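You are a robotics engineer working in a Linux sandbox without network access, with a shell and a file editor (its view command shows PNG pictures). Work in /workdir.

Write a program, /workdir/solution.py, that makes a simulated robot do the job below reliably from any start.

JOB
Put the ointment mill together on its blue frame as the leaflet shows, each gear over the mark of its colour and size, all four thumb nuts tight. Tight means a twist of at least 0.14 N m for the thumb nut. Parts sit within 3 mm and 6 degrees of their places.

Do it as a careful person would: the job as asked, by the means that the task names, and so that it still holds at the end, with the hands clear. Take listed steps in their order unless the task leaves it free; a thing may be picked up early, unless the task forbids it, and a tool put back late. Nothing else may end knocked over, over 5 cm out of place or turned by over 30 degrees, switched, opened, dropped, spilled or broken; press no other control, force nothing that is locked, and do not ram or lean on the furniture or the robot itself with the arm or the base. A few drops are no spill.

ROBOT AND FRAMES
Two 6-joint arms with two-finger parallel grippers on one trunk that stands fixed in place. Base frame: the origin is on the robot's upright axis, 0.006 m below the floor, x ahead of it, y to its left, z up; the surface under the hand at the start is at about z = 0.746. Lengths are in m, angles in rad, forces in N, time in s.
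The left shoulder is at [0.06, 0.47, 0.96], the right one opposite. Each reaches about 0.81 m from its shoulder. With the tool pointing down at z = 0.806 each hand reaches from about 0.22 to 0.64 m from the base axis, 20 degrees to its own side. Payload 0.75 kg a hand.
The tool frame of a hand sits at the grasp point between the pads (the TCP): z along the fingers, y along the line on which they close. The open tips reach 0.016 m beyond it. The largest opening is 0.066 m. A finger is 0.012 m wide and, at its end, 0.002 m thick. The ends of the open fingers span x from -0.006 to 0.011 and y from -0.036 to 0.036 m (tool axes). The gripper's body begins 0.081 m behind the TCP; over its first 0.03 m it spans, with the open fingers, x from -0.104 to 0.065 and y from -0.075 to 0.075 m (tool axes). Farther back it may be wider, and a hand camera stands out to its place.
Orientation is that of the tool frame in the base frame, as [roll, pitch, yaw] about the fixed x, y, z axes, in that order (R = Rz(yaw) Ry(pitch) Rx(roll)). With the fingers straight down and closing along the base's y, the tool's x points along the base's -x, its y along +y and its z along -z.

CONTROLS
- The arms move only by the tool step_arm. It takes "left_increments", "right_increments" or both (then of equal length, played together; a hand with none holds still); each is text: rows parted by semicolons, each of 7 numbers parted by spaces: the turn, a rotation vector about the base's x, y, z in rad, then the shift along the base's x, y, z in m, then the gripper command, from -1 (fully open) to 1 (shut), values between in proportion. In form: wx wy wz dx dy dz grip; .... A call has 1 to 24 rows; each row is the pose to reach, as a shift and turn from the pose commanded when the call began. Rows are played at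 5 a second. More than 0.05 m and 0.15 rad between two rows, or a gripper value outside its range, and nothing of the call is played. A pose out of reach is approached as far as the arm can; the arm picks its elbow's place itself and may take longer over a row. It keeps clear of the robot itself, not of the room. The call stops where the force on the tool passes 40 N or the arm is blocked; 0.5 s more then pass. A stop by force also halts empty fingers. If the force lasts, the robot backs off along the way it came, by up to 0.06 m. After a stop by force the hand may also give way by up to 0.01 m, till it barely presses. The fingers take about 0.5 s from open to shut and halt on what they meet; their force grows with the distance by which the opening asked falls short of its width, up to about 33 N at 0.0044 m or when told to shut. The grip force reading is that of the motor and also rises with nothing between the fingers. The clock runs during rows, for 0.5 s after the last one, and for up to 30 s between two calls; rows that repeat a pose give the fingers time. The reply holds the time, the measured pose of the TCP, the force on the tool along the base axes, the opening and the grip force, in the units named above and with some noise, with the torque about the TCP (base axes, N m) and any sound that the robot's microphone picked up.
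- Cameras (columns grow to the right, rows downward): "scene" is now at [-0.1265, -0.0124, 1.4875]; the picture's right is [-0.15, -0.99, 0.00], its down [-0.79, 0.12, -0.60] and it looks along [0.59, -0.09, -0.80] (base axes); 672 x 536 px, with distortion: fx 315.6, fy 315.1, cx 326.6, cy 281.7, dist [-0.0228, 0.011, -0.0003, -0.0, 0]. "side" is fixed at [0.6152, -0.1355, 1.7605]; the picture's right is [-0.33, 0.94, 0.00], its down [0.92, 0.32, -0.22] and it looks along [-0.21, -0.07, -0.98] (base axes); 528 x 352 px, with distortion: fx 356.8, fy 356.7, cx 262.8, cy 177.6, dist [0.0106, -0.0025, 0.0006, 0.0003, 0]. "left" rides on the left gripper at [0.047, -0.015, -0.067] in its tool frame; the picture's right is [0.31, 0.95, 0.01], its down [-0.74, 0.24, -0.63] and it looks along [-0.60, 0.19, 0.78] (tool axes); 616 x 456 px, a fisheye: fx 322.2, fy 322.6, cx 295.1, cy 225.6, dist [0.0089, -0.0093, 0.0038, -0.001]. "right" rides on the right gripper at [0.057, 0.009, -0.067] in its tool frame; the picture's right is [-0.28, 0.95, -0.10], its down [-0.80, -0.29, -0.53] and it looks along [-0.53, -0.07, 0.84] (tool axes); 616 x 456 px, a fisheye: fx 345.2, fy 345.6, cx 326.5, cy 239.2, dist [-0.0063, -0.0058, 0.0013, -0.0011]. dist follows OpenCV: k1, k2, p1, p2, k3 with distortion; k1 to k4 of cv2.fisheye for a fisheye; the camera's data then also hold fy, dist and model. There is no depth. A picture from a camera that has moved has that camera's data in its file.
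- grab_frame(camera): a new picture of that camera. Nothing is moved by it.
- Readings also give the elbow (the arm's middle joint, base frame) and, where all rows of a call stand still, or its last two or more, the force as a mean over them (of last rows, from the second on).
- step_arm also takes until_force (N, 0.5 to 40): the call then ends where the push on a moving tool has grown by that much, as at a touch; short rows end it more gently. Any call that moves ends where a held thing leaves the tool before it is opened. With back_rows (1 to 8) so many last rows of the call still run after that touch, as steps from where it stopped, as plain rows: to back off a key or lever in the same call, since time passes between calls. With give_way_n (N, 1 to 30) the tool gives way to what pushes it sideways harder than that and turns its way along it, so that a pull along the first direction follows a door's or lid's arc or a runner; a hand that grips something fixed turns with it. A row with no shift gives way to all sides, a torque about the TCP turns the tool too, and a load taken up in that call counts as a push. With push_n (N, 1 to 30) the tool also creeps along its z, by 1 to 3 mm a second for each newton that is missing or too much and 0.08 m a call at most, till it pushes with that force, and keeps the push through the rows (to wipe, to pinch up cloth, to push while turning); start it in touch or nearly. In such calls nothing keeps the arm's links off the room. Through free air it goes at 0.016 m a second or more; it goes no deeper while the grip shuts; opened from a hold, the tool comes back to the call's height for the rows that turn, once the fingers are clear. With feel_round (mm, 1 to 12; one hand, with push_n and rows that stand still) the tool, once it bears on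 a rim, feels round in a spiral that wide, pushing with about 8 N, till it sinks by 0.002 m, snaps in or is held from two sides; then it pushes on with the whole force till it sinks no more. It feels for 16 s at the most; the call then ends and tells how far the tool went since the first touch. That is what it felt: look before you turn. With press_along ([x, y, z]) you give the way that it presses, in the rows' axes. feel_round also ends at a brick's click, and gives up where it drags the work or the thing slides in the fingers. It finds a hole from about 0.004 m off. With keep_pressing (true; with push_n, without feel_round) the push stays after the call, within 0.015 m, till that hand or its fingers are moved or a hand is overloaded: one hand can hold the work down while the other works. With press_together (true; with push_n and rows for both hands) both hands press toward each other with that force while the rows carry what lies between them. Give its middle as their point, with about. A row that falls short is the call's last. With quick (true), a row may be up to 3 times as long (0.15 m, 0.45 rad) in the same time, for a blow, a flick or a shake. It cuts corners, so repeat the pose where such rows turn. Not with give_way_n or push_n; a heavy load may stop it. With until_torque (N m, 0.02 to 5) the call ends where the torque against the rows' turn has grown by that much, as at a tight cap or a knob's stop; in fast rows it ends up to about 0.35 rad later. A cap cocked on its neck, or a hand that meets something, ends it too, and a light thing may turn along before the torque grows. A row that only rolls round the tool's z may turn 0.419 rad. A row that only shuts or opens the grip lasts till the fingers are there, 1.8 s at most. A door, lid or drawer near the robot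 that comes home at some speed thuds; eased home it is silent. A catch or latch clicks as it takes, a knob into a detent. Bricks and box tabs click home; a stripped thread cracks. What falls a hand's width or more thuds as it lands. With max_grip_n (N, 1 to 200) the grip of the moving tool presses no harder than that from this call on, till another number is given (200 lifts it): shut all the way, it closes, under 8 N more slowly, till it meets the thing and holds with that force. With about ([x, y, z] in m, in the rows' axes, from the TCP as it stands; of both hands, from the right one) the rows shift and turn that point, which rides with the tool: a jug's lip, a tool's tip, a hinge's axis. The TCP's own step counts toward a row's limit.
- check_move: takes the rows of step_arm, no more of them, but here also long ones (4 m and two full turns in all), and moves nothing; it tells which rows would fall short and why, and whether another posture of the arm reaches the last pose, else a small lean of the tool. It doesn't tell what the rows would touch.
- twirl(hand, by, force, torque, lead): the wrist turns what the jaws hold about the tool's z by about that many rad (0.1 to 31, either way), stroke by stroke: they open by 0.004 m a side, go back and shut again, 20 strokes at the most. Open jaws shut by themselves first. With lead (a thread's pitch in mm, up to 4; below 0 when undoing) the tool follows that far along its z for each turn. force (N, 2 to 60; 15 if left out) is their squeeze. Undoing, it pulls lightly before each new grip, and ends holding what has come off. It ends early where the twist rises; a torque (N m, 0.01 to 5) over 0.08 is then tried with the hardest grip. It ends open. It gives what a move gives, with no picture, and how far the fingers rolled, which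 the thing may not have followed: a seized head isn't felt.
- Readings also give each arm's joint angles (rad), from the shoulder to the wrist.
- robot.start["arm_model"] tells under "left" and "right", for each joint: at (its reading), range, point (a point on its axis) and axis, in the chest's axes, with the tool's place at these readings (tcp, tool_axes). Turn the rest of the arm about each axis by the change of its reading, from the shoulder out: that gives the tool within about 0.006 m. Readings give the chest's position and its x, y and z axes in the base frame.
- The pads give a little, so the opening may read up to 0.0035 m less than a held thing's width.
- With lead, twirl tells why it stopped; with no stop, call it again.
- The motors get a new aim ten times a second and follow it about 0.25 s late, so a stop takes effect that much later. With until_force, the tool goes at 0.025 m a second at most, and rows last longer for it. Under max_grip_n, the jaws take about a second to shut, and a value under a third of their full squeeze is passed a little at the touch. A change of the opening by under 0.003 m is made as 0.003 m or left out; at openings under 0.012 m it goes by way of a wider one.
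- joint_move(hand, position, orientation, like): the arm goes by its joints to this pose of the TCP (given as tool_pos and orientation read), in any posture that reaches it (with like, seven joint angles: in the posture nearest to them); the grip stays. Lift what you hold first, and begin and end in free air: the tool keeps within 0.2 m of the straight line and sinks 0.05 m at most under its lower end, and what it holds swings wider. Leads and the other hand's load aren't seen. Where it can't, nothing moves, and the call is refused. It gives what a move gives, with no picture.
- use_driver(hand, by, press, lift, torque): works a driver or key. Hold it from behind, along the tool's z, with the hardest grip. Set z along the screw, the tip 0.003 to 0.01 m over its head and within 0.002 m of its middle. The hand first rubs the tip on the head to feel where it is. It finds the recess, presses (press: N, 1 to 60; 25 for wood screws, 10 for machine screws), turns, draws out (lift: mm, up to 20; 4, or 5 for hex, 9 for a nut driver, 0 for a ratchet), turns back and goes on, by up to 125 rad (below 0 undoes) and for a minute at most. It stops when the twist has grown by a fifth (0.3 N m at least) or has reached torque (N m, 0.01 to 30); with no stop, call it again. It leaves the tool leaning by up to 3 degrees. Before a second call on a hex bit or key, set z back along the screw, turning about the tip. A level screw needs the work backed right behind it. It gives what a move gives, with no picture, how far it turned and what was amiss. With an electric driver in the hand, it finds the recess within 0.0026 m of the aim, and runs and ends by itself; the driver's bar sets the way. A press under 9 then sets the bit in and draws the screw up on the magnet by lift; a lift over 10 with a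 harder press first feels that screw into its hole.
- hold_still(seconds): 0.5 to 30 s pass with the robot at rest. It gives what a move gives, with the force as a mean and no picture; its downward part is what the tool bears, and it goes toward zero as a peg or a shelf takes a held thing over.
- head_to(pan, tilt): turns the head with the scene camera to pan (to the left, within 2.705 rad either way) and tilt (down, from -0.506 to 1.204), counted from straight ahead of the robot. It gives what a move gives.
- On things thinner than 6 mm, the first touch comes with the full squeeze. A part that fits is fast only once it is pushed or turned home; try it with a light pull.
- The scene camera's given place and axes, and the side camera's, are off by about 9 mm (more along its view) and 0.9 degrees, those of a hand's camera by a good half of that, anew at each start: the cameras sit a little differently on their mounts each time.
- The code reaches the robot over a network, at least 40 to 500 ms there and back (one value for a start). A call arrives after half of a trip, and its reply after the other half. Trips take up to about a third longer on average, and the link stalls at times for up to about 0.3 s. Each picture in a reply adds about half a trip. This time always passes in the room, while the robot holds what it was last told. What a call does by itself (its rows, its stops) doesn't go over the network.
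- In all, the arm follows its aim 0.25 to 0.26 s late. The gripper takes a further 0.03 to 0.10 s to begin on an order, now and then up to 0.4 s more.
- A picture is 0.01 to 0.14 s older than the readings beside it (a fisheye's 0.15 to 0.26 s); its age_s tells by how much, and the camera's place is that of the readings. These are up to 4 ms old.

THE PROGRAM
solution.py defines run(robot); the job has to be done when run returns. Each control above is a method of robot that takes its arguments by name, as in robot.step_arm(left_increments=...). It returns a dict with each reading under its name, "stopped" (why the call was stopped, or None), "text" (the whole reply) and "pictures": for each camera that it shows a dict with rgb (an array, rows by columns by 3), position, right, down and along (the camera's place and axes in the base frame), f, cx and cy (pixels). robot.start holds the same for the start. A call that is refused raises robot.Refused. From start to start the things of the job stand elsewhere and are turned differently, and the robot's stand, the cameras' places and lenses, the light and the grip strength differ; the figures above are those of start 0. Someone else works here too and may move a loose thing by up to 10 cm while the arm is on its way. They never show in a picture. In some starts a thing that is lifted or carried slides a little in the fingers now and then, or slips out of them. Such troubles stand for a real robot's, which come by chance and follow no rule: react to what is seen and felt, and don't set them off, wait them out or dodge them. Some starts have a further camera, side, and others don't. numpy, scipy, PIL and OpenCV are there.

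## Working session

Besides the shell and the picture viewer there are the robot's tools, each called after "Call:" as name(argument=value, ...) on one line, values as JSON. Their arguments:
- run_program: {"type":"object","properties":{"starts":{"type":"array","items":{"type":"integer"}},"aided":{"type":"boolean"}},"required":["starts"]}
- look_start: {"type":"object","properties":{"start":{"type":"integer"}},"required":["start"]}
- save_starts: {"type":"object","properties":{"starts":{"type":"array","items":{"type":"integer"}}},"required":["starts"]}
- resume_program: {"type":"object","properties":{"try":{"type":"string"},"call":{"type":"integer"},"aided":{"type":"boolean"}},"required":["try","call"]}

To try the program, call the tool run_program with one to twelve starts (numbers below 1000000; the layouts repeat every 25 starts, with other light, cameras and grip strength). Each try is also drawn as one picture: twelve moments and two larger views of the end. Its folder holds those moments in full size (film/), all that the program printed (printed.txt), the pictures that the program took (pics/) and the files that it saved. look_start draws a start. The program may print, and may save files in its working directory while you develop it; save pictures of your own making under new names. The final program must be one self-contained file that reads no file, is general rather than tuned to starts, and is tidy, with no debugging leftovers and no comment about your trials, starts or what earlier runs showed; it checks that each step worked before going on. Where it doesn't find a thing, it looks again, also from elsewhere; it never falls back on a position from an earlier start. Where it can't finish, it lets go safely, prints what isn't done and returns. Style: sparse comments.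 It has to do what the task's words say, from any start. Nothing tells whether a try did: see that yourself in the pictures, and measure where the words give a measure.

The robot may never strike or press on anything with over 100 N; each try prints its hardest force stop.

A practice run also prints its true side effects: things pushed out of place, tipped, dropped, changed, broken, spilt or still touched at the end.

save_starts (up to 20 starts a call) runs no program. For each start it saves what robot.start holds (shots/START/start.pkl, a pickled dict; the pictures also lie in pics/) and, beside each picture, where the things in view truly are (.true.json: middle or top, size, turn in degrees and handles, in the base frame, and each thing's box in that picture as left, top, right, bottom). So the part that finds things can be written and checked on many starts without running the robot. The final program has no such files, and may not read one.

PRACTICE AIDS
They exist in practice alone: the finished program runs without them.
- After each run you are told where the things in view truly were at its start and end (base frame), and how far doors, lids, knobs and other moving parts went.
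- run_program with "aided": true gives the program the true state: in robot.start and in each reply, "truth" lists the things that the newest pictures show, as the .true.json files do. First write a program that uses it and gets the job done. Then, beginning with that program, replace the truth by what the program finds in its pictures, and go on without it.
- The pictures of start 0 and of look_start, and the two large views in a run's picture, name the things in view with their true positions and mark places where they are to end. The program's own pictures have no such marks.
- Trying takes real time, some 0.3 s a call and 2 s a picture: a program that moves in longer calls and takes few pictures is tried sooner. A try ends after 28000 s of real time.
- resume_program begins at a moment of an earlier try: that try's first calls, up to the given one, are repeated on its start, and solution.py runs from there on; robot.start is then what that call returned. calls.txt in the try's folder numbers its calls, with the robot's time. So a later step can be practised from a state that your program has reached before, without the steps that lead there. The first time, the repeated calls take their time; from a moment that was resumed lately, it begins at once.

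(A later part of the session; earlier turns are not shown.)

```bash
cd /workdir && ls && wc -l src/*.py && cat dev/mk.sh && cat dev/s1.py
```

```text
__pycache__
dev
old
pics
runs
shots
solution.py
src
start0
tmp
   110 src/a_geom.py
   157 src/b_shape.py
   226 src/c_models.py
   159 src/d_belief.py
   162 src/e_view.py
   156 src/f_fit.py
   301 src/g_arm.py
   147 src/h_world.py
   269 src/i_plan.py
   164 src/j_work.py
   202 src/k_hand.py
   205 src/l_job.py
  2258 total
#!/bin/sh
cd /workdir; cat src/*.py dev/wrap.py dev/$1.py > solution.py; python3 -m pyflakes solution.py 2>/dev/null | head; python3 -m py_compile solution.py
def scenario(robot):
    _run(robot)
```

```bash
cd /workdir && cat dev/wrap.py && cat dev/s2.py && cat dev/lg.sh dev/mv.sh
```

```text
# ======== development wrapper: logging, overlays, checkpoints
import pickle, time, os, re, io, traceback, functools
np.set_printoptions(precision=1, suppress=True, linewidth=220)
_G = globals()
class D:
    n = 0; t = 0.0; depth = 0; truth = {}; job = None; out = None; pending = []; live = False; shares = []
def _names():
    N = {k: v for k, v in _G.items() if isinstance(v, (Shape, Kind)) or (isinstance(v, type) and v.__module__ == Shape.__module__)}
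    N.update({k + '.shape': v.shape for k, v in list(N.items()) if isinstance(v, Kind)}); N.update({'F%d' % k: v for k, v in FINGERS.items()})
    return N
def dump(obj, f):
    ids = {id(v): k for k, v in _names().items()}
    class P(pickle.Pickler):
        def persistent_id(s, o): return 'robot' if isinstance(o, Proxy) else ids.get(id(o))
    with open(f, 'wb') as h: P(h).dump(obj)
def undump(f, robot=None):
    N = _names(); N['robot'] = robot
    class U(pickle.Unpickler):
        def persistent_load(s, k): return N[k]
    return U(open(f, 'rb')).load()
_vi = View.__init__
def _vinit(s, picture, camera, blockers=()):
    _vi(s, picture, camera, blockers); s.meta = {k: v for k, v in picture.items() if k != 'rgb'}
    if D.live: D.pending.append(s)
def _vset(s, d):
    _vi(s, dict(d['meta'], rgb=cv2.imread(d['meta']['file'])[:, :, ::-1]), Node(None, d['T'])); s.__dict__.update(d)
def _vcopy(s):
    v = object.__new__(View); v.__dict__.update(s.__dict__); return v
View.__init__ = _vinit; View.__setstate__ = _vset; View.__copy__ = _vcopy
View.__getstate__ = lambda s: {k: getattr(s, k) for k in ('meta', 'camera', 'blockers', 'T')}
def L(*a):
    line_ = '%4d %5.0f ' % (D.n, D.t) + ' ' * D.depth + ' '.join(('%.2f' % x if isinstance(x, float) else str(x)) for x in a)
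    if D.out: D.out.write(line_ + '\n'); D.out.flush()
    else: print(line_)
class Proxy:
    def __init__(s, r): s.r = r; s.start = r.start; s.Refused = r.Refused
    def __getattr__(s, name):
        def f(**kw):
            D.n += 1; rep = getattr(s.r, name)(**kw); D.t = rep.get('time_s', D.t)
            extra = ' | '.join(l for l in rep.get('text', '').split('\n') if l and not re.match(r'(left|right|chest|head|time_s|stops so far)[_ :]', l))[:300]
            if extra and name != 'grab_frame': L('!!', name, extra)
            if name == 'grab_frame':
                p = rep['pictures'][kw['camera']]; p['file'] = os.path.abspath('raw/%04d_%s.png' % (D.n, kw['camera']))
                cv2.imwrite(p['file'], np.ascontiguousarray(p['rgb'][:, :, ::-1])); D.truth = rep.get('truth', [])
            else:
                D.calls.write('%d %s %s\n' % (D.n, name, ' '.join('%s %s F%s tz%.2f q6 %.2f o%.1f/%.0f' % (h[0], np.array(rep[h + '_tool_pos']) * 1e3, np.array(rep[h + '_wrist_force']), rep[h + '_ft_torque'][2], rep[h + '_joint angles'][6], rep[h + '_opening'] * 1e3, rep[h + '_finger_force']) for h in HANDS if h + '_increments' in kw or kw.get('hand') == h) + ' '.join(' d%s' % (np.array(v.split(';')[-1].split(), float) * 1e3) for k, v in kw.items() if 'incr' in k))); D.calls.flush()
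            return rep
        return f
def draw(v, bodies, sc=1.5):
    v.refresh(); al = list(bodies) + v.blockers
    im = cv2.resize(v.rgb[:, :, ::-1], None, fx=sc, fy=sc, interpolation=cv2.INTER_CUBIC); im = (255 * (im / 255.) ** 0.75).astype(np.uint8)
    for b in list(bodies) + v.blockers[:2]:
        col = (0, 255, 0) if any(a.load is b for a in D.job.arms) else (255, 0, 255)
        for p in v.project(v.edges(b.solid(), [o.solid() for o in al if o is not b])[0]):
            cv2.circle(im, tuple(np.rint(((p + .5) * sc - .5) * 8).astype(int).tolist()), 6, col, -1, cv2.LINE_AA, 3)
    return im[::-1, ::-1].copy() if v.fisheye else im
def flush():
    for v in D.pending:
        if D.job.world.frame: cv2.imwrite(v.meta['file'].replace('raw/', 'ov/').replace('.png', '.jpg'), draw(v, D.job.world.bodies))
    D.pending = []
def told(x):
    if isinstance(x, Carry): return '<%s c%.1f lean%.0f drop%.0f>' % (x.arm.name, x.cost, np.arccos(-x.grasp.R[2, 2]) / DEG, x.drop * 1e3)
    if isinstance(x, (Arm, Body, Kind)): return x.name
    if isinstance(x, np.ndarray) and x.shape == (4, 4): return '%s@%.0f' % (x[:3, 3] * 1e3, yaw_of(x) / DEG)
    if isinstance(x, (float, np.floating)): return '%.4f' % x
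    if isinstance(x, (bool, np.bool_, int, str, Exception)) or x is None: return str(x)
    if isinstance(x, (list, tuple)) and len(x) < 5: return '(' + ','.join(told(y) for y in x) + ')'
    return '.'
def trace(cls, name, enter=True, after=None, save=False, ov=False):
    if not hasattr(cls, name): return
    f = getattr(cls, name)
    def g(s, *a, **k):
        if enter: L(name, *[told(x) for x in a])
        if save and D.live: dump((D.job, a, k), 'st/%04d_%s.pkl' % (D.n, name))
        ctx = after(s, *a, **k) if after else None
        if ctx: next(ctx)
        D.depth += 1; t = time.process_time()
        try: r = f(s, *a, **k)
        except Trouble as e:
            if not hasattr(e, 'told'): L('TROUBLE', name, e); e.told = 1
            raise
        finally:
            D.depth -= 1
            if ov and D.live: flush()
        if ctx: L('=' + name, *ctx.send(r))
        if time.process_time() - t > 6 and cls in (Planner, World): L('slow', name, time.process_time() - t)
        return r
    setattr(cls, name, g)
def mmdeg(e): return np.r_[e[:3] * 1e3, e[3:] / DEG]
def true_of(part):
    C = [o for o in D.truth if o['name'].endswith(part.name)]
    if not C: return ''
    m = part.solid().middle; o = min(C, key=lambda o: norm(m - o['centre'])); return 'vs truth %s yaw %.0f/%.0f tilt %.0f/%s' % ((m - o['centre']) * 1e3, yaw_of(part.T) / DEG, o['yaw'], tilt_of(part.T) / DEG, o['tilt'])
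def a_settle(s, rider, target, *a, **k):
    n = D.n; r = yield; yield r, D.n - n, mmdeg(gap(rider.T, target)), 'b', np.rint(s.bias * 1e3).astype(int), 'q3 %.2f' % s.q[2]
def a_track(s, part, views, *a, **k):
    T = inv(views[0].camera.T) @ part.T; D.shares = []; r = yield; C = views[0].camera.T
    yield part.name, float(r), D.shares, 'moved', mmdeg(gap(part.T, C @ T)), true_of(part)
def a_mill(s, views, *a, **k):
    F = s.world.frame; T = [inv(v.camera.T) @ F.T @ pose((0, .03, .08)) for v in views]; D.shares = []; r = yield
    yield r, D.shares, *[mmdeg(gap(F.T @ pose((0, .03, .08)), v.camera.T @ t)) for v, t in zip(views, T)], true_of(F)
_sink = Handler.sink
def _sink2(arm, target, *a):
    n = D.n; r = _sink(arm, target, *a); L('=sink', D.n - n, mmdeg(gap(arm.load.T, target)), 'Fz', arm.force[2]); return r
Handler.sink = staticmethod(_sink2)
def a_ret(s, *a, **k):
    r = yield; yield [told(x) for x in a[:1]] + [told(r)]
def a_travel(s, arm, goal):
    r = yield; yield arm.name, told(goal), mmdeg(gap(arm.hand.T, goal))
def a_grip(s, opening):
    r = yield; yield s.name, opening * 1e3, s.opening * 1e3
def a_find(s, kind, *a, **k):
    r = yield; yield [kind.name] + [true_of(p) or told(p.T) for p in r]
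_fit, _ps = fit, paint_share
def fit(*a, **k):
    r = _fit(*a, **k); D.shares.append('%.2f/%d' % r); return r
def paint_share(*a, **k):
    r = _ps(*a, **k); D.shares.append('p%.2f' % r); return r
_mf = Handler.misfit
def _misfit(part, target):
    r = _mf(part, target); L('misfit', part.name, float(r), mmdeg(gap(inv(target) @ part.T, np.eye(4)))); return r
Handler.misfit = staticmethod(_misfit)
trace(Arm, 'settle', False, a_settle); trace(Arm, 'set_grip', False, a_grip); trace(World, 'track', False, a_track, save=True); trace(World, 'find', False, a_find, save=True)
trace(Worker, 'follow_mill', False, a_mill, save=True); trace(Worker, 'travel', False, a_travel)
trace(Worker, 'calibrate', save=True); trace(Worker, 'follow_load', False, ov=True)
for n_ in ('best_carry', 'ferry', 'relay', 'vantage', 'frame_track'): trace(Planner, n_, False, a_ret, save=True)
for n_ in 'survey search_table reach_for pick insert screw_down regain regain_frame let_go withdraw release set_down fit_in slide put_aside bring_rollers return_cradle bring_frame install recover tighten shift_cradle relocate inspect'.split(): trace(Assembly, n_, ov=True)
trace(Assembly, 'sight', False, ov=True)
def checkpoint(job, tag):
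    job.rig.call('hold_still', seconds=0.5); dump(job, 'ck_%04d_%s.pkl' % (D.n, tag)); L('CHECKPOINT', tag)
_run = _G.get('run')
_ai, _ap = Assembly.__init__, Assembly.persist
def _ainit(s, robot): D.job = s; _ai(s, robot)
def _persist(s, step, *a, **k):
    n = D.n; r = _ap(s, step, *a, **k)
    if D.live and D.n > n: dump(s, 'ck_%04d_%s.pkl' % (D.n, step.__name__ + (str(STEPS.index(a)) if a else '')))
    return r
Assembly.__init__, Assembly.persist = _ainit, _persist
def run(robot):
    for d in ('raw', 'ov', 'st'): os.makedirs(d, exist_ok=True)
    D.out, D.calls, D.live = open('log.txt', 'w'), open('moves.txt', 'w'), True; D.truth = robot.start.get('truth', [])
    D.start = int(re.findall(r'start(\d+)', os.getcwd())[-1]); t0 = time.time()
    try: scenario(Proxy(robot))
    except Exception: s = traceback.format_exc(); L(s); print(s[-90:])
    try: flush(); dump(D.job, 'end.pkl')
    except Exception: pass
    print('calls', D.n, 'wall', round(time.time() - t0), 'cpu', round(time.process_time()))
def resume(robot, pat):
    import glob
    f = sorted(glob.glob('/workdir/runs/' + pat))[0]; D.job = job = undump(f, robot); D.n = int(re.findall(r'ck_(\d+)', f)[0]); return job
def nutz(job, arm, nut):
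    job.rig.look(arm); C = [o for o in D.truth if o['name'].endswith('thumb nut')]; m = nut.solid().middle
    o = min(C, key=lambda o: norm(m - o['centre'])); L('NUT', {k: v for k, v in o.items() if k not in ('box','name','size')}, 'q', arm.q.round(2).tolist(), 'hand', arm.hand.T[:3, 3] * 1e3)
def roll(job, arm, to, pace=0.4, **opt):
    by = to - arm.aim[5]; n = int(abs(by) / pace) + 1; axis = links(arm.shoulder, arm.aim)[-1][:3, 2]
    rows = ";".join(" ".join(f"{x:.5f}" for x in np.r_[axis * by * (i + 1) / n, 0, 0, 0, 1 - 2 * arm.grip / WIDEST]) for i in range(n))
    r = job.rig.call('step_arm', **{arm.name + '_increments': rows}, **opt)
    arm.aim = arm.q if r['stopped'] else np.r_[arm.aim[:5], to]
    return r
def scenario(robot):
    job = resume(robot, '013_start14/ck_0855*'); nut = [p for p in job.world.parts if p.kind is NUT and p.seat][0]
    carry = job.plan.best_carry(nut, [nut.T], holds=[grasp for grasp in NUT.grasps if grasp.R[2, 2] < -0.999]); arm = carry.arm
    job.reach_for(nut, carry); checkpoint(job, 'atnut'); nutz(job, arm, nut)
    spot = job.world.seat_pose((*nut.seat[:2], 124, 0))[:3, 3] + EZ * 0.022
    arm.glide(EZ * (spot[2] + arm.sag(arm.hand.T) - arm.aimed[2, 3]))
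    for i in range(9):
        roll(job, arm, -2.9); arm.set_grip(0.0)
        if i == 6: break
        roll(job, arm, 2.9); arm.set_grip(0.04); arm.glide(0.5 * (spot - arm.hand.T[:3, 3]))
    roll(job, arm, 0.0); n = 0
    for i in range(60):
        r = roll(job, arm, arm.aim[5] + (0.04 if n < 10 else 0.2)); tz = r['right_ft_torque'][2]; n += tz > 0.1 or n > 2
        L('STEP', arm.q[5] * 1e3, (arm.aim[5] - arm.q[5]) * 1e3, tz, r['right_finger_force'])
        if n and n % 4 == 0: nutz(job, arm, nut)
        if n > 16: break
#!/bin/sh
# lg.sh RUN from to : log lines between call numbers
awk -v a=${2:-58} -v b=${3:-99999} '$1 ~ /^[0-9]+$/ && $1>=a && $1<=b' /workdir/runs/$1/log.txt | sed 's/  */ /g; s/\[ /[/g; s/ \]/]/g' | cut -c1-${4:-170}
#!/bin/sh
awk -v a=${2:-58} -v b=${3:-99999} '$1>=a && $1<=b && $2!="hold_still"' /workdir/runs/$1/moves.txt | sed 's/  */ /g; s/\[ /[/g; s/ \]/]/g; s/step_arm//'
```

```bash
cd /workdir && dev/mk.sh s1 && cat src/k_hand.py src/l_job.py
```

```text
# ---------------------------------------------------------------- taking hold and letting go

STROKE = 2.89


class Handler(Worker):
    """Picks, places, slides and turns things."""

    def sight(self, arm, part, shift, turn):
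        """Fits a part that lies before the hand."""
        self.world.doubt(part, shift, turn)
        twins = part.twins()
        if not self.world.track(part, [self.rig.look(arm)], 0.45, twins):
            raise Lost(part)
        if part.T[:3, 0] @ twins[0][:3, 0] < 0:
            raise Trouble(f"the {part.name} lies the other way round")

    def reach_for(self, part, carry):
        """Brings the open fingers to either side of the part."""
        arm, hold, opening = carry.arm, self.plan.hold(carry.grasp), self.plan.opening(carry.grasp)
        out = way_out(part.T @ hold)
        arm.grip = min(WIDEST, opening + 0.02)
        self.travel(arm, shifted(part.T @ hold, out * 0.05))
        self.sight(arm, part, 4 * MM, 2 * DEG)
        arm.grip = opening
        arm.settle(arm.hand, shifted(part.T @ hold, out * 0.027), 2 * MM)
        self.sight(arm, part, 1.5 * MM, 1 * DEG)
        self.close_in(arm, part.T @ hold)

    @staticmethod
    def close_in(arm, T):
        for distance, within, tries in ((0.02, 1.2 * MM, 5), (0.009, 1.2 * MM, 1), (0, 0.9 * MM, 4)):
            arm.settle(arm.hand, shifted(T, way_out(T) * distance), within, tries)
        if norm(gap(T, arm.hand.T)[:3]) > 4 * MM:
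            raise Trouble(f"the {arm.name} hand's fingers don't get to their place")

    def shut(self, part, carry):
        carry.arm.width = carry.grasp.width * self.world.size
        carry.arm.set_grip(0.0)
        self.check_grip(carry.arm, part)

    @staticmethod
    def check_grip(arm, part):
        if not arm.holding:
            raise Lost(part)

    @staticmethod
    def back_off(arm):
        arm.rise(way_out(arm.hand.T) * 0.04)

    def pick(self, part, carry):
        arm, hold = carry.arm, self.plan.hold(carry.grasp)
        self.reach_for(part, carry)
        self.shut(part, carry)
        part.origin, part.carry = part.origin or Node(part.parent, part.offset.value), carry
        off = gap(inv(hold) @ inv(part.T) @ arm.hand.T, np.eye(4)) * [1, 0, 1, 0, 1, 0]
        part.hang(arm.hand, arm.hand.T @ inv(hold @ nudged(np.eye(4), off)))
        arm.load, part.seat = part, None
        arm.rise(EZ * 0.025)
        self.check_grip(arm, part)
        self.follow_load(arm, [self.rig.look(arm)])

    def watch(self, arm, eyes):
        self.check_grip(arm, arm.load)
        views = [self.rig.look(eye) for eye in eyes]
        if not self.follow_mill(views):
            raise Lost(self.world.frame)
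        if not self.follow_load(arm, views):
            raise Lost(arm.load)

    @staticmethod
    def sink(arm, target, floor, patience=3):
        """Lowers the load, kept over the target, till it is down to `floor` or rests; gives the height left."""
        part, bias = arm.load, arm.bias
        heights = [np.inf] * patience + [part.T[2, 3] - target[2, 3]]
        while floor < heights[-1] < heights[-1 - patience] - 1.5 * MM:
            step = gap(target, part.T)
            step[2] = -np.clip(heights[-1] - max(floor, 0), 2.5 * MM, 4.5 * MM)
            free = arm.steer(step, part.T[:3, 3])
            heights.append(part.T[2, 3] - target[2, 3])
            if not free:
                break
        arm.bias = bias
        return heights[-1]

    def insert(self, part, place, eyes):
        """Dips the held part into its place, each time a little to another side, till it goes in."""
        arm, drop, entry = part.carry.arm, part.carry.drop, part.kind.entry * self.world.size
        for attempt in range(15):
            if attempt % 3 == 0:
                arm.settle(part, shifted(place.T, EZ * (entry + 6 * MM)), 1.2 * MM)
                self.watch(arm, eyes)
            aside = 0.45 * MM * np.sqrt(max(0, attempt - 1)) * rot(EZ * 2.4 * attempt)[0]
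            arm.settle(part, shifted(place.T, aside + EZ * (entry + 3 * MM)), 0.6 * MM, 5)
            height = self.sink(arm, shifted(place.T, aside), drop + MM if drop else -3 * MM, 3 + attempt // 5)
            self.check_grip(arm, part)
            if height < drop + min(2.5 * MM, entry / 2):
                self.watch(arm, eyes)
                if self.misfit(part, shifted(place.T, EZ * np.clip(height, 0, drop))) < 1:
                    return
        raise Trouble(f"the {part.name} doesn't go home")

    @staticmethod
    def misfit(part, target):
        """How far a part is from a pose, as a share of what may be allowed."""
        error = gap(part.T, target)
        error[5] *= part.kind.turns < 3
        return max(norm(error[:3]) / (2.7 * MM), norm(error[3:]) / (4 * DEG))

    def release(self, part, parent, T):
        arm, grasp, obstacles = part.carry.arm, part.carry.grasp, self.world.solids(part)
        plays = [play for play in np.arange(3 * MM, grasp.play, MM)
                 if self.plan.grip_space(arm, arm.hand.T, self.plan.opening(grasp, play), obstacles) > MM]
        arm.relax()
        arm.set_grip(self.plan.opening(grasp, max(plays, default=3 * MM)))
        part.hang(parent, T)
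        arm.load = None
        self.back_off(arm)

    def set_down(self, part, target, parent):
        """Puts the held part on the table, or back into the cradle."""
        arm = part.carry.arm
        self.travel(arm, shifted(target, EZ * 0.02) @ inv(part.offset.value))
        self.follow_load(arm, [self.rig.look(arm)])
        arm.settle(part, shifted(target, EZ * 0.012), 1.5 * MM, 4)
        self.sink(arm, target, -MM)
        self.release(part, parent, flat_pose(*part.T[:2, 3], target[2, 3], yaw_of(part.T)))
        self.sight(arm, part, 3 * MM, 2 * DEG)

    def fit_in(self, part, seat):
        """Puts the held part into its place on the frame."""
        arm, place = part.carry.arm, self.world.place(part, seat, part.carry.target)
        gate = place.T @ pose(part.kind.gate)
        self.travel(arm, gate @ inv(part.offset.value))
        eyes = self.station(arm.other, part, [gate, place.T])
        self.watch(arm, eyes)
        self.insert(part, place, eyes)
        self.release(part, self.world.frame, place.T)
        views = [self.rig.look(eye) for eye in eyes]
        self.follow_mill(views)
        self.check_seat(part, seat, views)

    def check_seat(self, part, seat, views):
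        part.seat = None
        self.world.doubt(part, 1.5 * MM, 1.5 * DEG)
        if not self.world.track(part, views, 0.42):
            raise Lost(part)
        if self.misfit(part, self.world.place(part, seat, part.T).T) > 1:
            raise Trouble(f"the {part.name} doesn't sit right")
        part.seat = seat

    def slide(self, body, handle, carries, track):
        """Slides a body over the table by one hold on `handle`, or by two, which can also turn it."""
        arms = [carry.arm for carry in carries]
        for carry in carries:
            self.reach_for(handle, carry)
            self.shut(handle, carry)
        start, first, biases = body.T, np.array([arm.hand.T[:3, 3] for arm in arms]), [arm.bias for arm in arms]
        for T in track + track[-1:] * 5:
            error, moves = gap(T, body.T), {}
            if T is track[-1] and norm(error[:2]) < 7 * MM and abs(error[5]) < 3 * DEG:
                break
            step = error / max(1, norm(error[:2]) / 0.025, abs(error[5]) / 0.1)
            rows = 4 if min(arm.q[2] for arm in arms) > EASY_BEND else 6
            for arm, point in zip(arms, apply(nudged(body.T, step) @ inv(start), first)):
                shift = point - arm.hand.T[:3, 3]
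                rising = arm.solve(shifted(arm.hand.T, shift * (1, 1, 0)))[1] < arm.q[1]
                aim = shifted(arm.aimed, EZ * (point[2] - arm.aimed[2, 3] + (9 * MM if rising else 0)))
                own = np.r_[shift[:2], 0, step[3:]]
                moves[arm] = [arm.solve(nudged(aim, own * (i + 1) / rows)) for i in range(rows)]
            self.rig.play(moves)
            now = np.array([arm.hand.T[:3, 3] for arm in arms])
            turn = swing(*[(points[-1] - points[0]) * (1, 1, 0) for points in (first, now)]) if arms[1:] else 0 * EZ
            body.hang(body.parent, shifted(turned(start, turn, first.mean(0)), (now - first).mean(0) * (1, 1, 0)))
            for arm in arms:
                self.check_grip(arm, handle)
        for arm, bias in zip(arms, biases):
            arm.bias = bias
            arm.relax()
        for carry in carries:
            carry.arm.set_grip(self.plan.opening(carry.grasp))
            self.back_off(carry.arm)

    def screw_down(self, nut, carry, spot, free):
        """Turns the nut stroke by stroke till it is tight, by short steps once the `free` angle is used up."""
        arm = carry.arm
        for _ in range(13):
            arm.roll(-STROKE)
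            self.shut(nut, carry)
            twists = [0.0, 0.0]
            while arm.aim[5] < STROKE and np.mean(twists[-2:]) < TIGHT:
                step = min(0.1 if twists[-1] > TIGHT / 2 else max(0.4, free), STROKE + 0.01 - arm.aim[5])
                arm.roll(arm.aim[5] + step)
                twists.append(arm.twist)
                free = 0 if arm.twist > 0.7 * TIGHT else free - step
            arm.set_grip(self.plan.opening(carry.grasp))
            if np.mean(twists[-2:]) >= TIGHT:
                return
            arm.glide(0.5 * (spot - arm.hand.T[:3, 3]))
        raise Trouble("a thumb nut doesn't get tight")


# ---------------------------------------------------------------- the job

class Assembly(Handler):
    """The steps of the leaflet."""

    def __init__(self, robot):
        super().__init__(robot)
        self.work_place = None

    def persist(self, step, *arguments, tries=5):
        for _ in range(tries - 1):
            try:
                return step(*arguments)
            except Trouble as trouble:
                self.recover(trouble)
        return step(*arguments)

    def recover(self, trouble):
        """Empties the hands and finds again what was lost."""
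        lost = [arm.load for arm in self.arms if arm.load] + [getattr(trouble, "part", None)]
        for arm in self.arms:
            self.let_go(arm)
        if self.world.frame in lost:
            self.regain_frame()
        for part in self.world.parts[:]:
            if part in lost:
                self.regain(part)

    def let_go(self, arm):
        """Puts down what the hand holds and takes it back into free air."""
        part, world = arm.load, self.world
        if part and arm.holding:
            with contextlib.suppress(Trouble):
                if part.kind in ROLLERS:
                    self.set_down(part, part.origin.T, part.origin.parent)
                else:
                    carry = self.plan.ferry(part, [world.frame.solid()], arms=[arm], holds=[part.carry.grasp])
                    self.set_down(part, carry.target, world.table)
        if arm.load and arm.holding:
            self.sink(arm, shifted(part.T, EZ * (world.height - part.T[2, 3])), 0)
        if arm.load:
            part.hang(world.table, part.T)
            arm.load = None
        if arm.grip == 0:
            arm.set_grip(min(WIDEST, max(arm.opening, arm.width) + 8 * MM))
            self.back_off(arm)

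    def put_aside(self, part, carry):
        self.pick(part, carry)
        self.set_down(part, carry.target, self.world.table)

    def clear_way(self, body, track, blockers):
        keep_out = [self.world.cradle.solid(self.world.cradle_home), self.world.frame.solid(self.work_place)]
        for part in blockers:
            self.put_aside(part, self.plan.ferry(part, keep_out + [body.solid(T) for T in track]))

    def shift_cradle(self, track):
        """Slides the cradle by one of the rollers that lie in it."""
        cradle = self.world.cradle
        carry, roller = self.easiest([part for part in self.world.parts if part.parent is cradle],
                                     lambda part: track[-1] @ part.offset.value)
        if not carry:
            raise Trouble("the rollers are out of reach")
        self.slide(cradle, roller, [carry], track)

    def least_bend(self, cradle):
        """How straight an elbow gets in fetching the rollers with the cradle at this pose; 0 where one can't be had."""
        world, bends = self.world, []
        with world.frame.supposed(self.work_place), world.cradle.supposed(cradle):
            for kind, seat in STEPS[:len(ROLLERS)]:
                roller = world.loose(kind)[0]
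                carry = self.plan.best_carry(roller, [world.seat_pose(seat)])
                if not carry:
                    return 0.0
                bends.append(carry.arm.solve(roller.T @ self.plan.hold(carry.grasp))[2])
        return min(bends)

    def bring_rollers(self):
        """Draws the cradle nearer if a roller lies out of reach."""
        cradle = self.world.cradle
        self.work_place = self.plan.frame_track()[0][-1]
        farthest = self.plan.roller_reach(cradle.T)
        if self.least_bend(cradle.T) > (0.62 if farthest > EASY_REACH + 0.01 else 0):
            return
        for reach in np.arange(min(EASY_REACH, farthest - 0.02), 0.48, -0.025):
            track, blockers = self.plan.cradle_track(reach)
            if self.least_bend(shifted(track[-1], EX * 8 * MM)):
                self.clear_way(cradle, track, blockers)
                return self.shift_cradle(track)

    def return_cradle(self):
        cradle, home = self.world.cradle, self.world.cradle_home
        if norm(gap(home, cradle.T)[:2]) > 0.03:
            far = self.plan.roller_reach(home) > EASY_REACH
            self.shift_cradle(line(cradle.T, shifted(home, capped(gap(cradle.T, home)[:3], 0.02 * far)), 0.025))

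    def bring_frame(self):
        """Slides the frame into easy reach, after clearing its way."""
        frame = self.world.frame
        track, blockers = self.plan.frame_track()
        self.work_place = track[-1]
        self.clear_way(frame, track, blockers)
        carries = self.plan.stud_holds(track)
        if not all(carries):
            raise Trouble("the frame is out of reach")
        self.slide(frame, frame, carries, track)
        self.world.doubt(frame, 5 * MM, 3 * DEG)
        if not self.follow_mill([self.rig.look(arm) for arm in self.arms]):
            raise Lost(frame)

    def easiest(self, parts, target_of):
        options = [(self.plan.best_carry(part, [target_of(part)]), part) for part in parts]
        return min(options, key=lambda option: option[0].cost if option[0] else np.inf)

    def install(self, kind, seat):
        world = self.world
        if kind in ROLLERS and [part.parent for part in world.loose(*ROLLERS)] == [world.cradle]:
            self.return_cradle()
        parts = [part for part in world.loose(kind) if part.parent is world.frame] or world.loose(kind)
        if self.misfit(parts[0], world.place(parts[0], seat, parts[0].T).T) < 1:
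            parts[0].seat = seat
            return
        for _ in range(3):
            carry, part = self.easiest(parts, lambda part: world.seat_pose(seat))
            if carry:
                self.pick(part, carry)
                return self.fit_in(part, seat)
            if kind not in ROLLERS:
                self.put_aside(part, self.plan.relay(part, world.seat_pose(seat)))
        raise Trouble(f"the {kind.name} is out of reach")

    def tighten(self, nut):
        world, seat = self.world, nut.seat
        place = world.place(nut, seat, nut.T)
        with nut.supposed(place.T):
            carry = self.plan.best_carry(nut, [place.T], holds=[grasp for grasp in NUT.grasps if grasp.R[2, 2] < -0.999])
        if not carry:
            raise Trouble("a thumb nut is out of reach")
        arm, spot = carry.arm, Node(place, pose(EZ * (0.022 - THREAD * world.size), carry.grasp.R))
        self.park(arm.other)
        arm.grip = self.plan.opening(carry.grasp)
        self.travel(arm, shifted(spot.T, EZ * 0.035))
        if not self.follow_mill([self.rig.look(arm)]):
            raise Lost(world.frame)
        self.close_in(arm, spot.T)
        arm.relax()
        turns = (nut.T[2, 3] - place.T[2, 3] + THREAD * world.size) / PITCH
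        self.screw_down(nut, carry, spot.T[:3, 3], 2 * np.pi * (turns - 1.2))
        self.back_off(arm)
        nut.tight = True
        nut.hang(world.frame, world.place(nut, seat, nut.T).T)
        views = [self.rig.look(arm)]
        self.follow_mill(views)
        self.check_seat(nut, seat, views)

    def complete(self, kind, seat):
        if not self.world.occupant(seat):
            self.install(kind, seat)
        if kind is NUT and not self.world.occupant(seat).tight:
            self.tighten(self.world.occupant(seat))

    def inspect(self):
        """Looks at the finished mill from both sides: the parts that only rest on it must still be in place."""
        for arm in self.arms:
            self.park(arm)
        views = [self.look_from(arm, T) for arm in self.arms
                 for T in self.plan.tour(arm, self.world.frame.T[:3, 3] + EZ * 0.06, 1)]
        self.follow_mill(views)
        for part in self.world.mill:
            if part.kind in (POT, CHUTE, GUARD, HOPPER):
                self.check_seat(part, part.seat, views)

    def build(self):
        for kind, seat in STEPS:
            self.persist(self.complete, kind, seat)
        self.inspect()

    def assemble(self):
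        self.survey()
        self.persist(self.bring_rollers)
        self.persist(self.bring_frame)
        self.persist(self.build, tries=2)

    def withdraw(self):
        for step in (self.let_go, self.park):
            for arm in self.arms:
                with contextlib.suppress(Trouble):
                    step(arm)

    def left_undone(self):
        for kind, seat in STEPS:
            part = self.world.occupant(seat)
            if not part or (kind is NUT and not part.tight):
                yield f"{'tighten' if part else 'fit'} the {kind.name}"


def run(robot):
    job = Assembly(robot)
    try:
        job.assemble()
    except Trouble as trouble:
        print(f"Giving up: {trouble}.")
    job.withdraw()
    undone = ", ".join(job.left_undone())
    print(f"Not done: {undone}." if undone else "The mill is together and its four thumb nuts are tight.")
```

Call:
run_program(starts=[22,8,13,14], aided=true)

```text
start 22: the program ran to its end; ended at 1616 s after 1271 calls; force stops 0; side effects: none; picture: runs/021_start22/film.png
truly, at the start (base frame, m): mill frame middle [0.471, -0.08, 0.809], turned -90.0 degrees; drive roller middle [0.65, 0.142, 0.784], turned -101.0 degrees; feed roller middle [0.537, 0.171, 0.784], turned -101.0 degrees; outlet roller middle [0.591, 0.146, 0.786], turned -101.0 degrees; clamp bar middle [0.59, -0.246, 0.757], turned -83.0 degrees; gear guard middle [0.556, -0.365, 0.803], turned -92.0 degrees; clamp bar middle [0.552, -0.309, 0.757], turned -91.0 degrees; gear guard middle [0.587, -0.415, 0.803], turned 79.0 degrees; hopper middle [0.387, -0.363, 0.766], turned -118.0 degrees; outlet chute middle [0.411, -0.24, 0.781], turned -17.0 degrees; catch pot middle [0.386, 0.079, 0.762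], turned -90.0 degrees; thumb nut middle [0.349, 0.198, 0.754], turned 157.0 degrees; thumb nut middle [0.436, 0.218, 0.754], turned 169.0 degrees; thumb nut middle [0.44, 0.121, 0.754], turned -161.0 degrees; thumb nut middle [0.401, 0.184, 0.754], turned 158.0 degrees; roller cradle middle [0.593, 0.153, 0.76], turned -101.0 degrees
truly, at the end (base frame, m): mill frame middle [0.31, -0.015, 0.809], turned -91.0 degrees; drive roller middle [0.338, -0.017, 0.827], turned -91.0 degrees; feed roller middle [0.373, -0.01, 0.827], turned -91.0 degrees; outlet roller middle [0.304, -0.023, 0.829], turned -91.0 degrees; clamp bar middle [0.34, 0.043, 0.861], turned -91.0 degrees; gear guard middle [0.338, -0.096, 0.814], turned -91.0 degrees; clamp bar middle [0.338, -0.073, 0.861], turned -91.0 degrees; gear guard middle [0.34, 0.066, 0.814], turned 89.0 degrees; hopper middle [0.356, -0.015, 0.865], turned -91.0 degrees; outlet chute middle [0.264, -0.015, 0.792], turned -91.0 degrees; catch pot middle [0.229, -0.013, 0.773], turned -61.0 degrees; thumb nut middle [0.274, -0.072, 0.87], turned -75.0 degrees; thumb nut middle [0.404, 0.041, 0.87], turned -87.0 degrees; thumb nut middle [0.275, 0.043, 0.87], turned -137.0 degrees; thumb nut middle [0.402, -0.074, 0.87], turned 38.0 degrees; epidermis block middle [0.382, -0.492, 0.757], turned -127.0 degrees
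The mill is together and its four thumb nuts are tight.
calls 1271 wall 2186 cpu 129

start 8: the program ran to its end; ended at 1491 s after 1072 calls; force stops 1, the hardest at 40 N; side effects: none; picture: runs/021_start8/film.png
truly, at the start (base frame, m): mill frame middle [0.483, -0.031, 0.811], turned -98.0 degrees; drive roller middle [0.649, 0.214, 0.784], turned -92.0 degrees; feed roller middle [0.525, 0.225, 0.783], turned -92.0 degrees; outlet roller middle [0.587, 0.208, 0.786], turned -92.0 degrees; clamp bar middle [0.602, -0.177, 0.754], turned -86.0 degrees; gear guard middle [0.608, -0.284, 0.804], turned -76.0 degrees; clamp bar middle [0.59, -0.224, 0.754], turned -85.0 degrees; gear guard middle [0.693, -0.355, 0.804], turned 82.0 degrees; hopper middle [0.428, -0.301, 0.765], turned -123.0 degrees; outlet chute middle [0.451, -0.199, 0.78], turned 4.0 degrees; catch pot middle [0.427, 0.135, 0.76], turned -55.0 degrees; thumb nut middle [0.355, 0.286, 0.752], turned -156.0 degrees; thumb nut middle [0.358, 0.174, 0.752], turned 169.0 degrees; thumb nut middle [0.321, 0.119, 0.752], turned 175.0 degrees; thumb nut middle [0.415, 0.239, 0.752], turned -151.0 degrees; epidermis block middle [0.403, -0.434, 0.752], turned -59.0 degrees
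truly, at the end (base frame, m): mill frame middle [0.313, -0.027, 0.811], turned -91.0 degrees; drive roller middle [0.345, -0.028, 0.83], turned -91.0 degrees; feed roller middle [0.381, -0.02, 0.829], turned -91.0 degrees; outlet roller middle [0.307, -0.035, 0.832], turned -91.0 degrees; clamp bar middle [0.344, -0.089, 0.866], turned -91.0 degrees; gear guard middle [0.344, -0.114, 0.816], turned -91.0 degrees; clamp bar middle [0.346, 0.035, 0.866], turned -91.0 degrees; gear guard middle [0.345, 0.059, 0.816], turned 89.0 degrees; hopper middle [0.364, -0.027, 0.871], turned -91.0 degrees; outlet chute middle [0.265, -0.026, 0.792], turned -91.0 degrees; catch pot middle [0.227, -0.027, 0.772], turned -26.0 degrees; thumb nut middle [0.412, -0.09, 0.876], turned -32.0 degrees; thumb nut middle [0.275, -0.089, 0.876], turned 137.0 degrees; thumb nut middle [0.276, 0.035, 0.876], turned -30.0 degrees; thumb nut middle [0.414, 0.033, 0.876], turned 149.0 degrees; epidermis block middle [0.403, -0.434, 0.752], turned -59.0 degrees
The mill is together and its four thumb nuts are tight.
calls 1072 wall 2021 cpu 120

start 13: the program ran to its end; ended at 1626 s after 1213 calls; force stops 0; side effects: none; picture: runs/021_start13/film.png
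truly, at the start (base frame, m): mill frame middle [0.512, -0.063, 0.806], turned -87.0 degrees; drive roller middle [0.652, 0.131, 0.781], turned -106.0 degrees; feed roller middle [0.541, 0.17, 0.78], turned -105.0 degrees; outlet roller middle [0.594, 0.14, 0.783], turned -106.0 degrees; clamp bar middle [0.602, -0.19, 0.753], turned -87.0 degrees; gear guard middle [0.672, -0.335, 0.8], turned -113.0 degrees; clamp bar middle [0.585, -0.264, 0.753], turned -90.0 degrees; gear guard middle [0.622, -0.39, 0.8], turned 73.0 degrees; hopper middle [0.396, -0.36, 0.763], turned -78.0 degrees; outlet chute middle [0.438, -0.24, 0.778], turned -21.0 degrees; catch pot middle [0.319, 0.083, 0.758], turned -122.0 degrees; thumb nut middle [0.293, 0.13, 0.751], turned 174.0 degrees; thumb nut middle [0.332, 0.199, 0.751], turned 168.0 degrees; thumb nut middle [0.371, 0.132, 0.751], turned -163.0 degrees; thumb nut middle [0.443, 0.097, 0.751], turned 176.0 degrees; epidermis block middle [0.462, -0.456, 0.752], turned -85.0 degrees
truly, at the end (base frame, m): mill frame middle [0.307, -0.031, 0.806], turned -88.0 degrees; drive roller middle [0.337, -0.03, 0.824], turned -88.0 degrees; feed roller middle [0.371, -0.022, 0.824], turned -88.0 degrees; outlet roller middle [0.302, -0.04, 0.826], turned -88.0 degrees; clamp bar middle [0.339, -0.088, 0.859], turned -88.0 degrees; gear guard middle [0.34, -0.112, 0.811], turned -88.0 degrees; clamp bar middle [0.335, 0.029, 0.859], turned -88.0 degrees; gear guard middle [0.334, 0.052, 0.811], turned 92.0 degrees; hopper middle [0.355, -0.029, 0.863], turned -88.0 degrees; outlet chute middle [0.262, -0.032, 0.789], turned -88.0 degrees; catch pot middle [0.226, -0.035, 0.769], turned -10.0 degrees; thumb nut middle [0.27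, 0.026, 0.868], turned 128.0 degrees; thumb nut middle [0.403, -0.087, 0.868], turned -160.0 degrees; thumb nut middle [0.4, 0.03, 0.868], turned -126.0 degrees; thumb nut middle [0.273, -0.091, 0.868], turned 84.0 degrees; fat block middle [0.417, -0.529, 0.76], turned -33.0 degrees
The mill is together and its four thumb nuts are tight.
calls 1213 wall 2196 cpu 126

start 14: the program ran to its end; ended at 563 s after 327 calls; force stops 2, the hardest at 40 N; side effects: none; picture: runs/021_start14/film.png
truly, at the start (base frame, m): mill frame middle [0.516, -0.033, 0.809], turned -108.0 degrees; drive roller middle [0.621, 0.218, 0.782], turned -86.0 degrees; feed roller middle [0.497, 0.217, 0.782], turned -86.0 degrees; outlet roller middle [0.56, 0.207, 0.784], turned -86.0 degrees; clamp bar middle [0.519, -0.182, 0.753], turned -96.0 degrees; gear guard middle [0.53, -0.301, 0.803], turned -93.0 degrees; clamp bar middle [0.548, -0.24, 0.753], turned -96.0 degrees; gear guard middle [0.501, -0.369, 0.803], turned 79.0 degrees; hopper middle [0.309, -0.268, 0.764], turned -69.0 degrees; outlet chute middle [0.358, -0.158, 0.779], turned -8.0 degrees; catch pot middle [0.326, 0.034, 0.759], turned -137.0 degrees; thumb nut middle [0.327, 0.244, 0.751], turned -134.0 degrees; thumb nut middle [0.428, 0.306, 0.751], turned 150.0 degrees; thumb nut middle [0.305, 0.176, 0.751], turned -156.0 degrees; thumb nut middle [0.362, 0.173, 0.751], turned 146.0 degrees; epidermis block middle [0.361, -0.383, 0.752], turned -150.0 degrees
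truly, at the end (base frame, m): mill frame middle [0.308, -0.011, 0.809], turned -92.0 degrees; drive roller middle [0.339, -0.013, 0.828], turned -92.0 degrees; feed roller middle [0.323, 0.199, 0.763], turned -76.0 degrees; outlet roller middle [0.55, 0.213, 0.784], turned -85.0 degrees; clamp bar middle [0.519, -0.182, 0.753], turned -96.0 degrees; gear guard middle [0.53, -0.301, 0.803], turned -93.0 degrees; clamp bar middle [0.548, -0.24, 0.753], turned -96.0 degrees; gear guard middle [0.501, -0.369, 0.803], turned 79.0 degrees; hopper middle [0.309, -0.268, 0.764], turned -69.0 degrees; outlet chute middle [0.358, -0.158, 0.779], turned -8.0 degrees; catch pot middle [0.241, 0.188, 0.759], turned -177.0 degrees; thumb nut middle [0.287, 0.24, 0.751], turned -125.0 degrees; thumb nut middle [0.44, 0.317, 0.755], turned -172.0 degrees; thumb nut middle [0.292, 0.18, 0.751], turned -158.0 degrees; thumb nut middle [0.305, 0.157, 0.751], turned 94.0 degrees; epidermis block middle [0.361, -0.383, 0.752], turned -150.0 degrees
seat, parts[0].T).T) < 1:
                   ~~~~~^^^
IndexError: list index out of range

calls 327 wall 564 cpu 84
```

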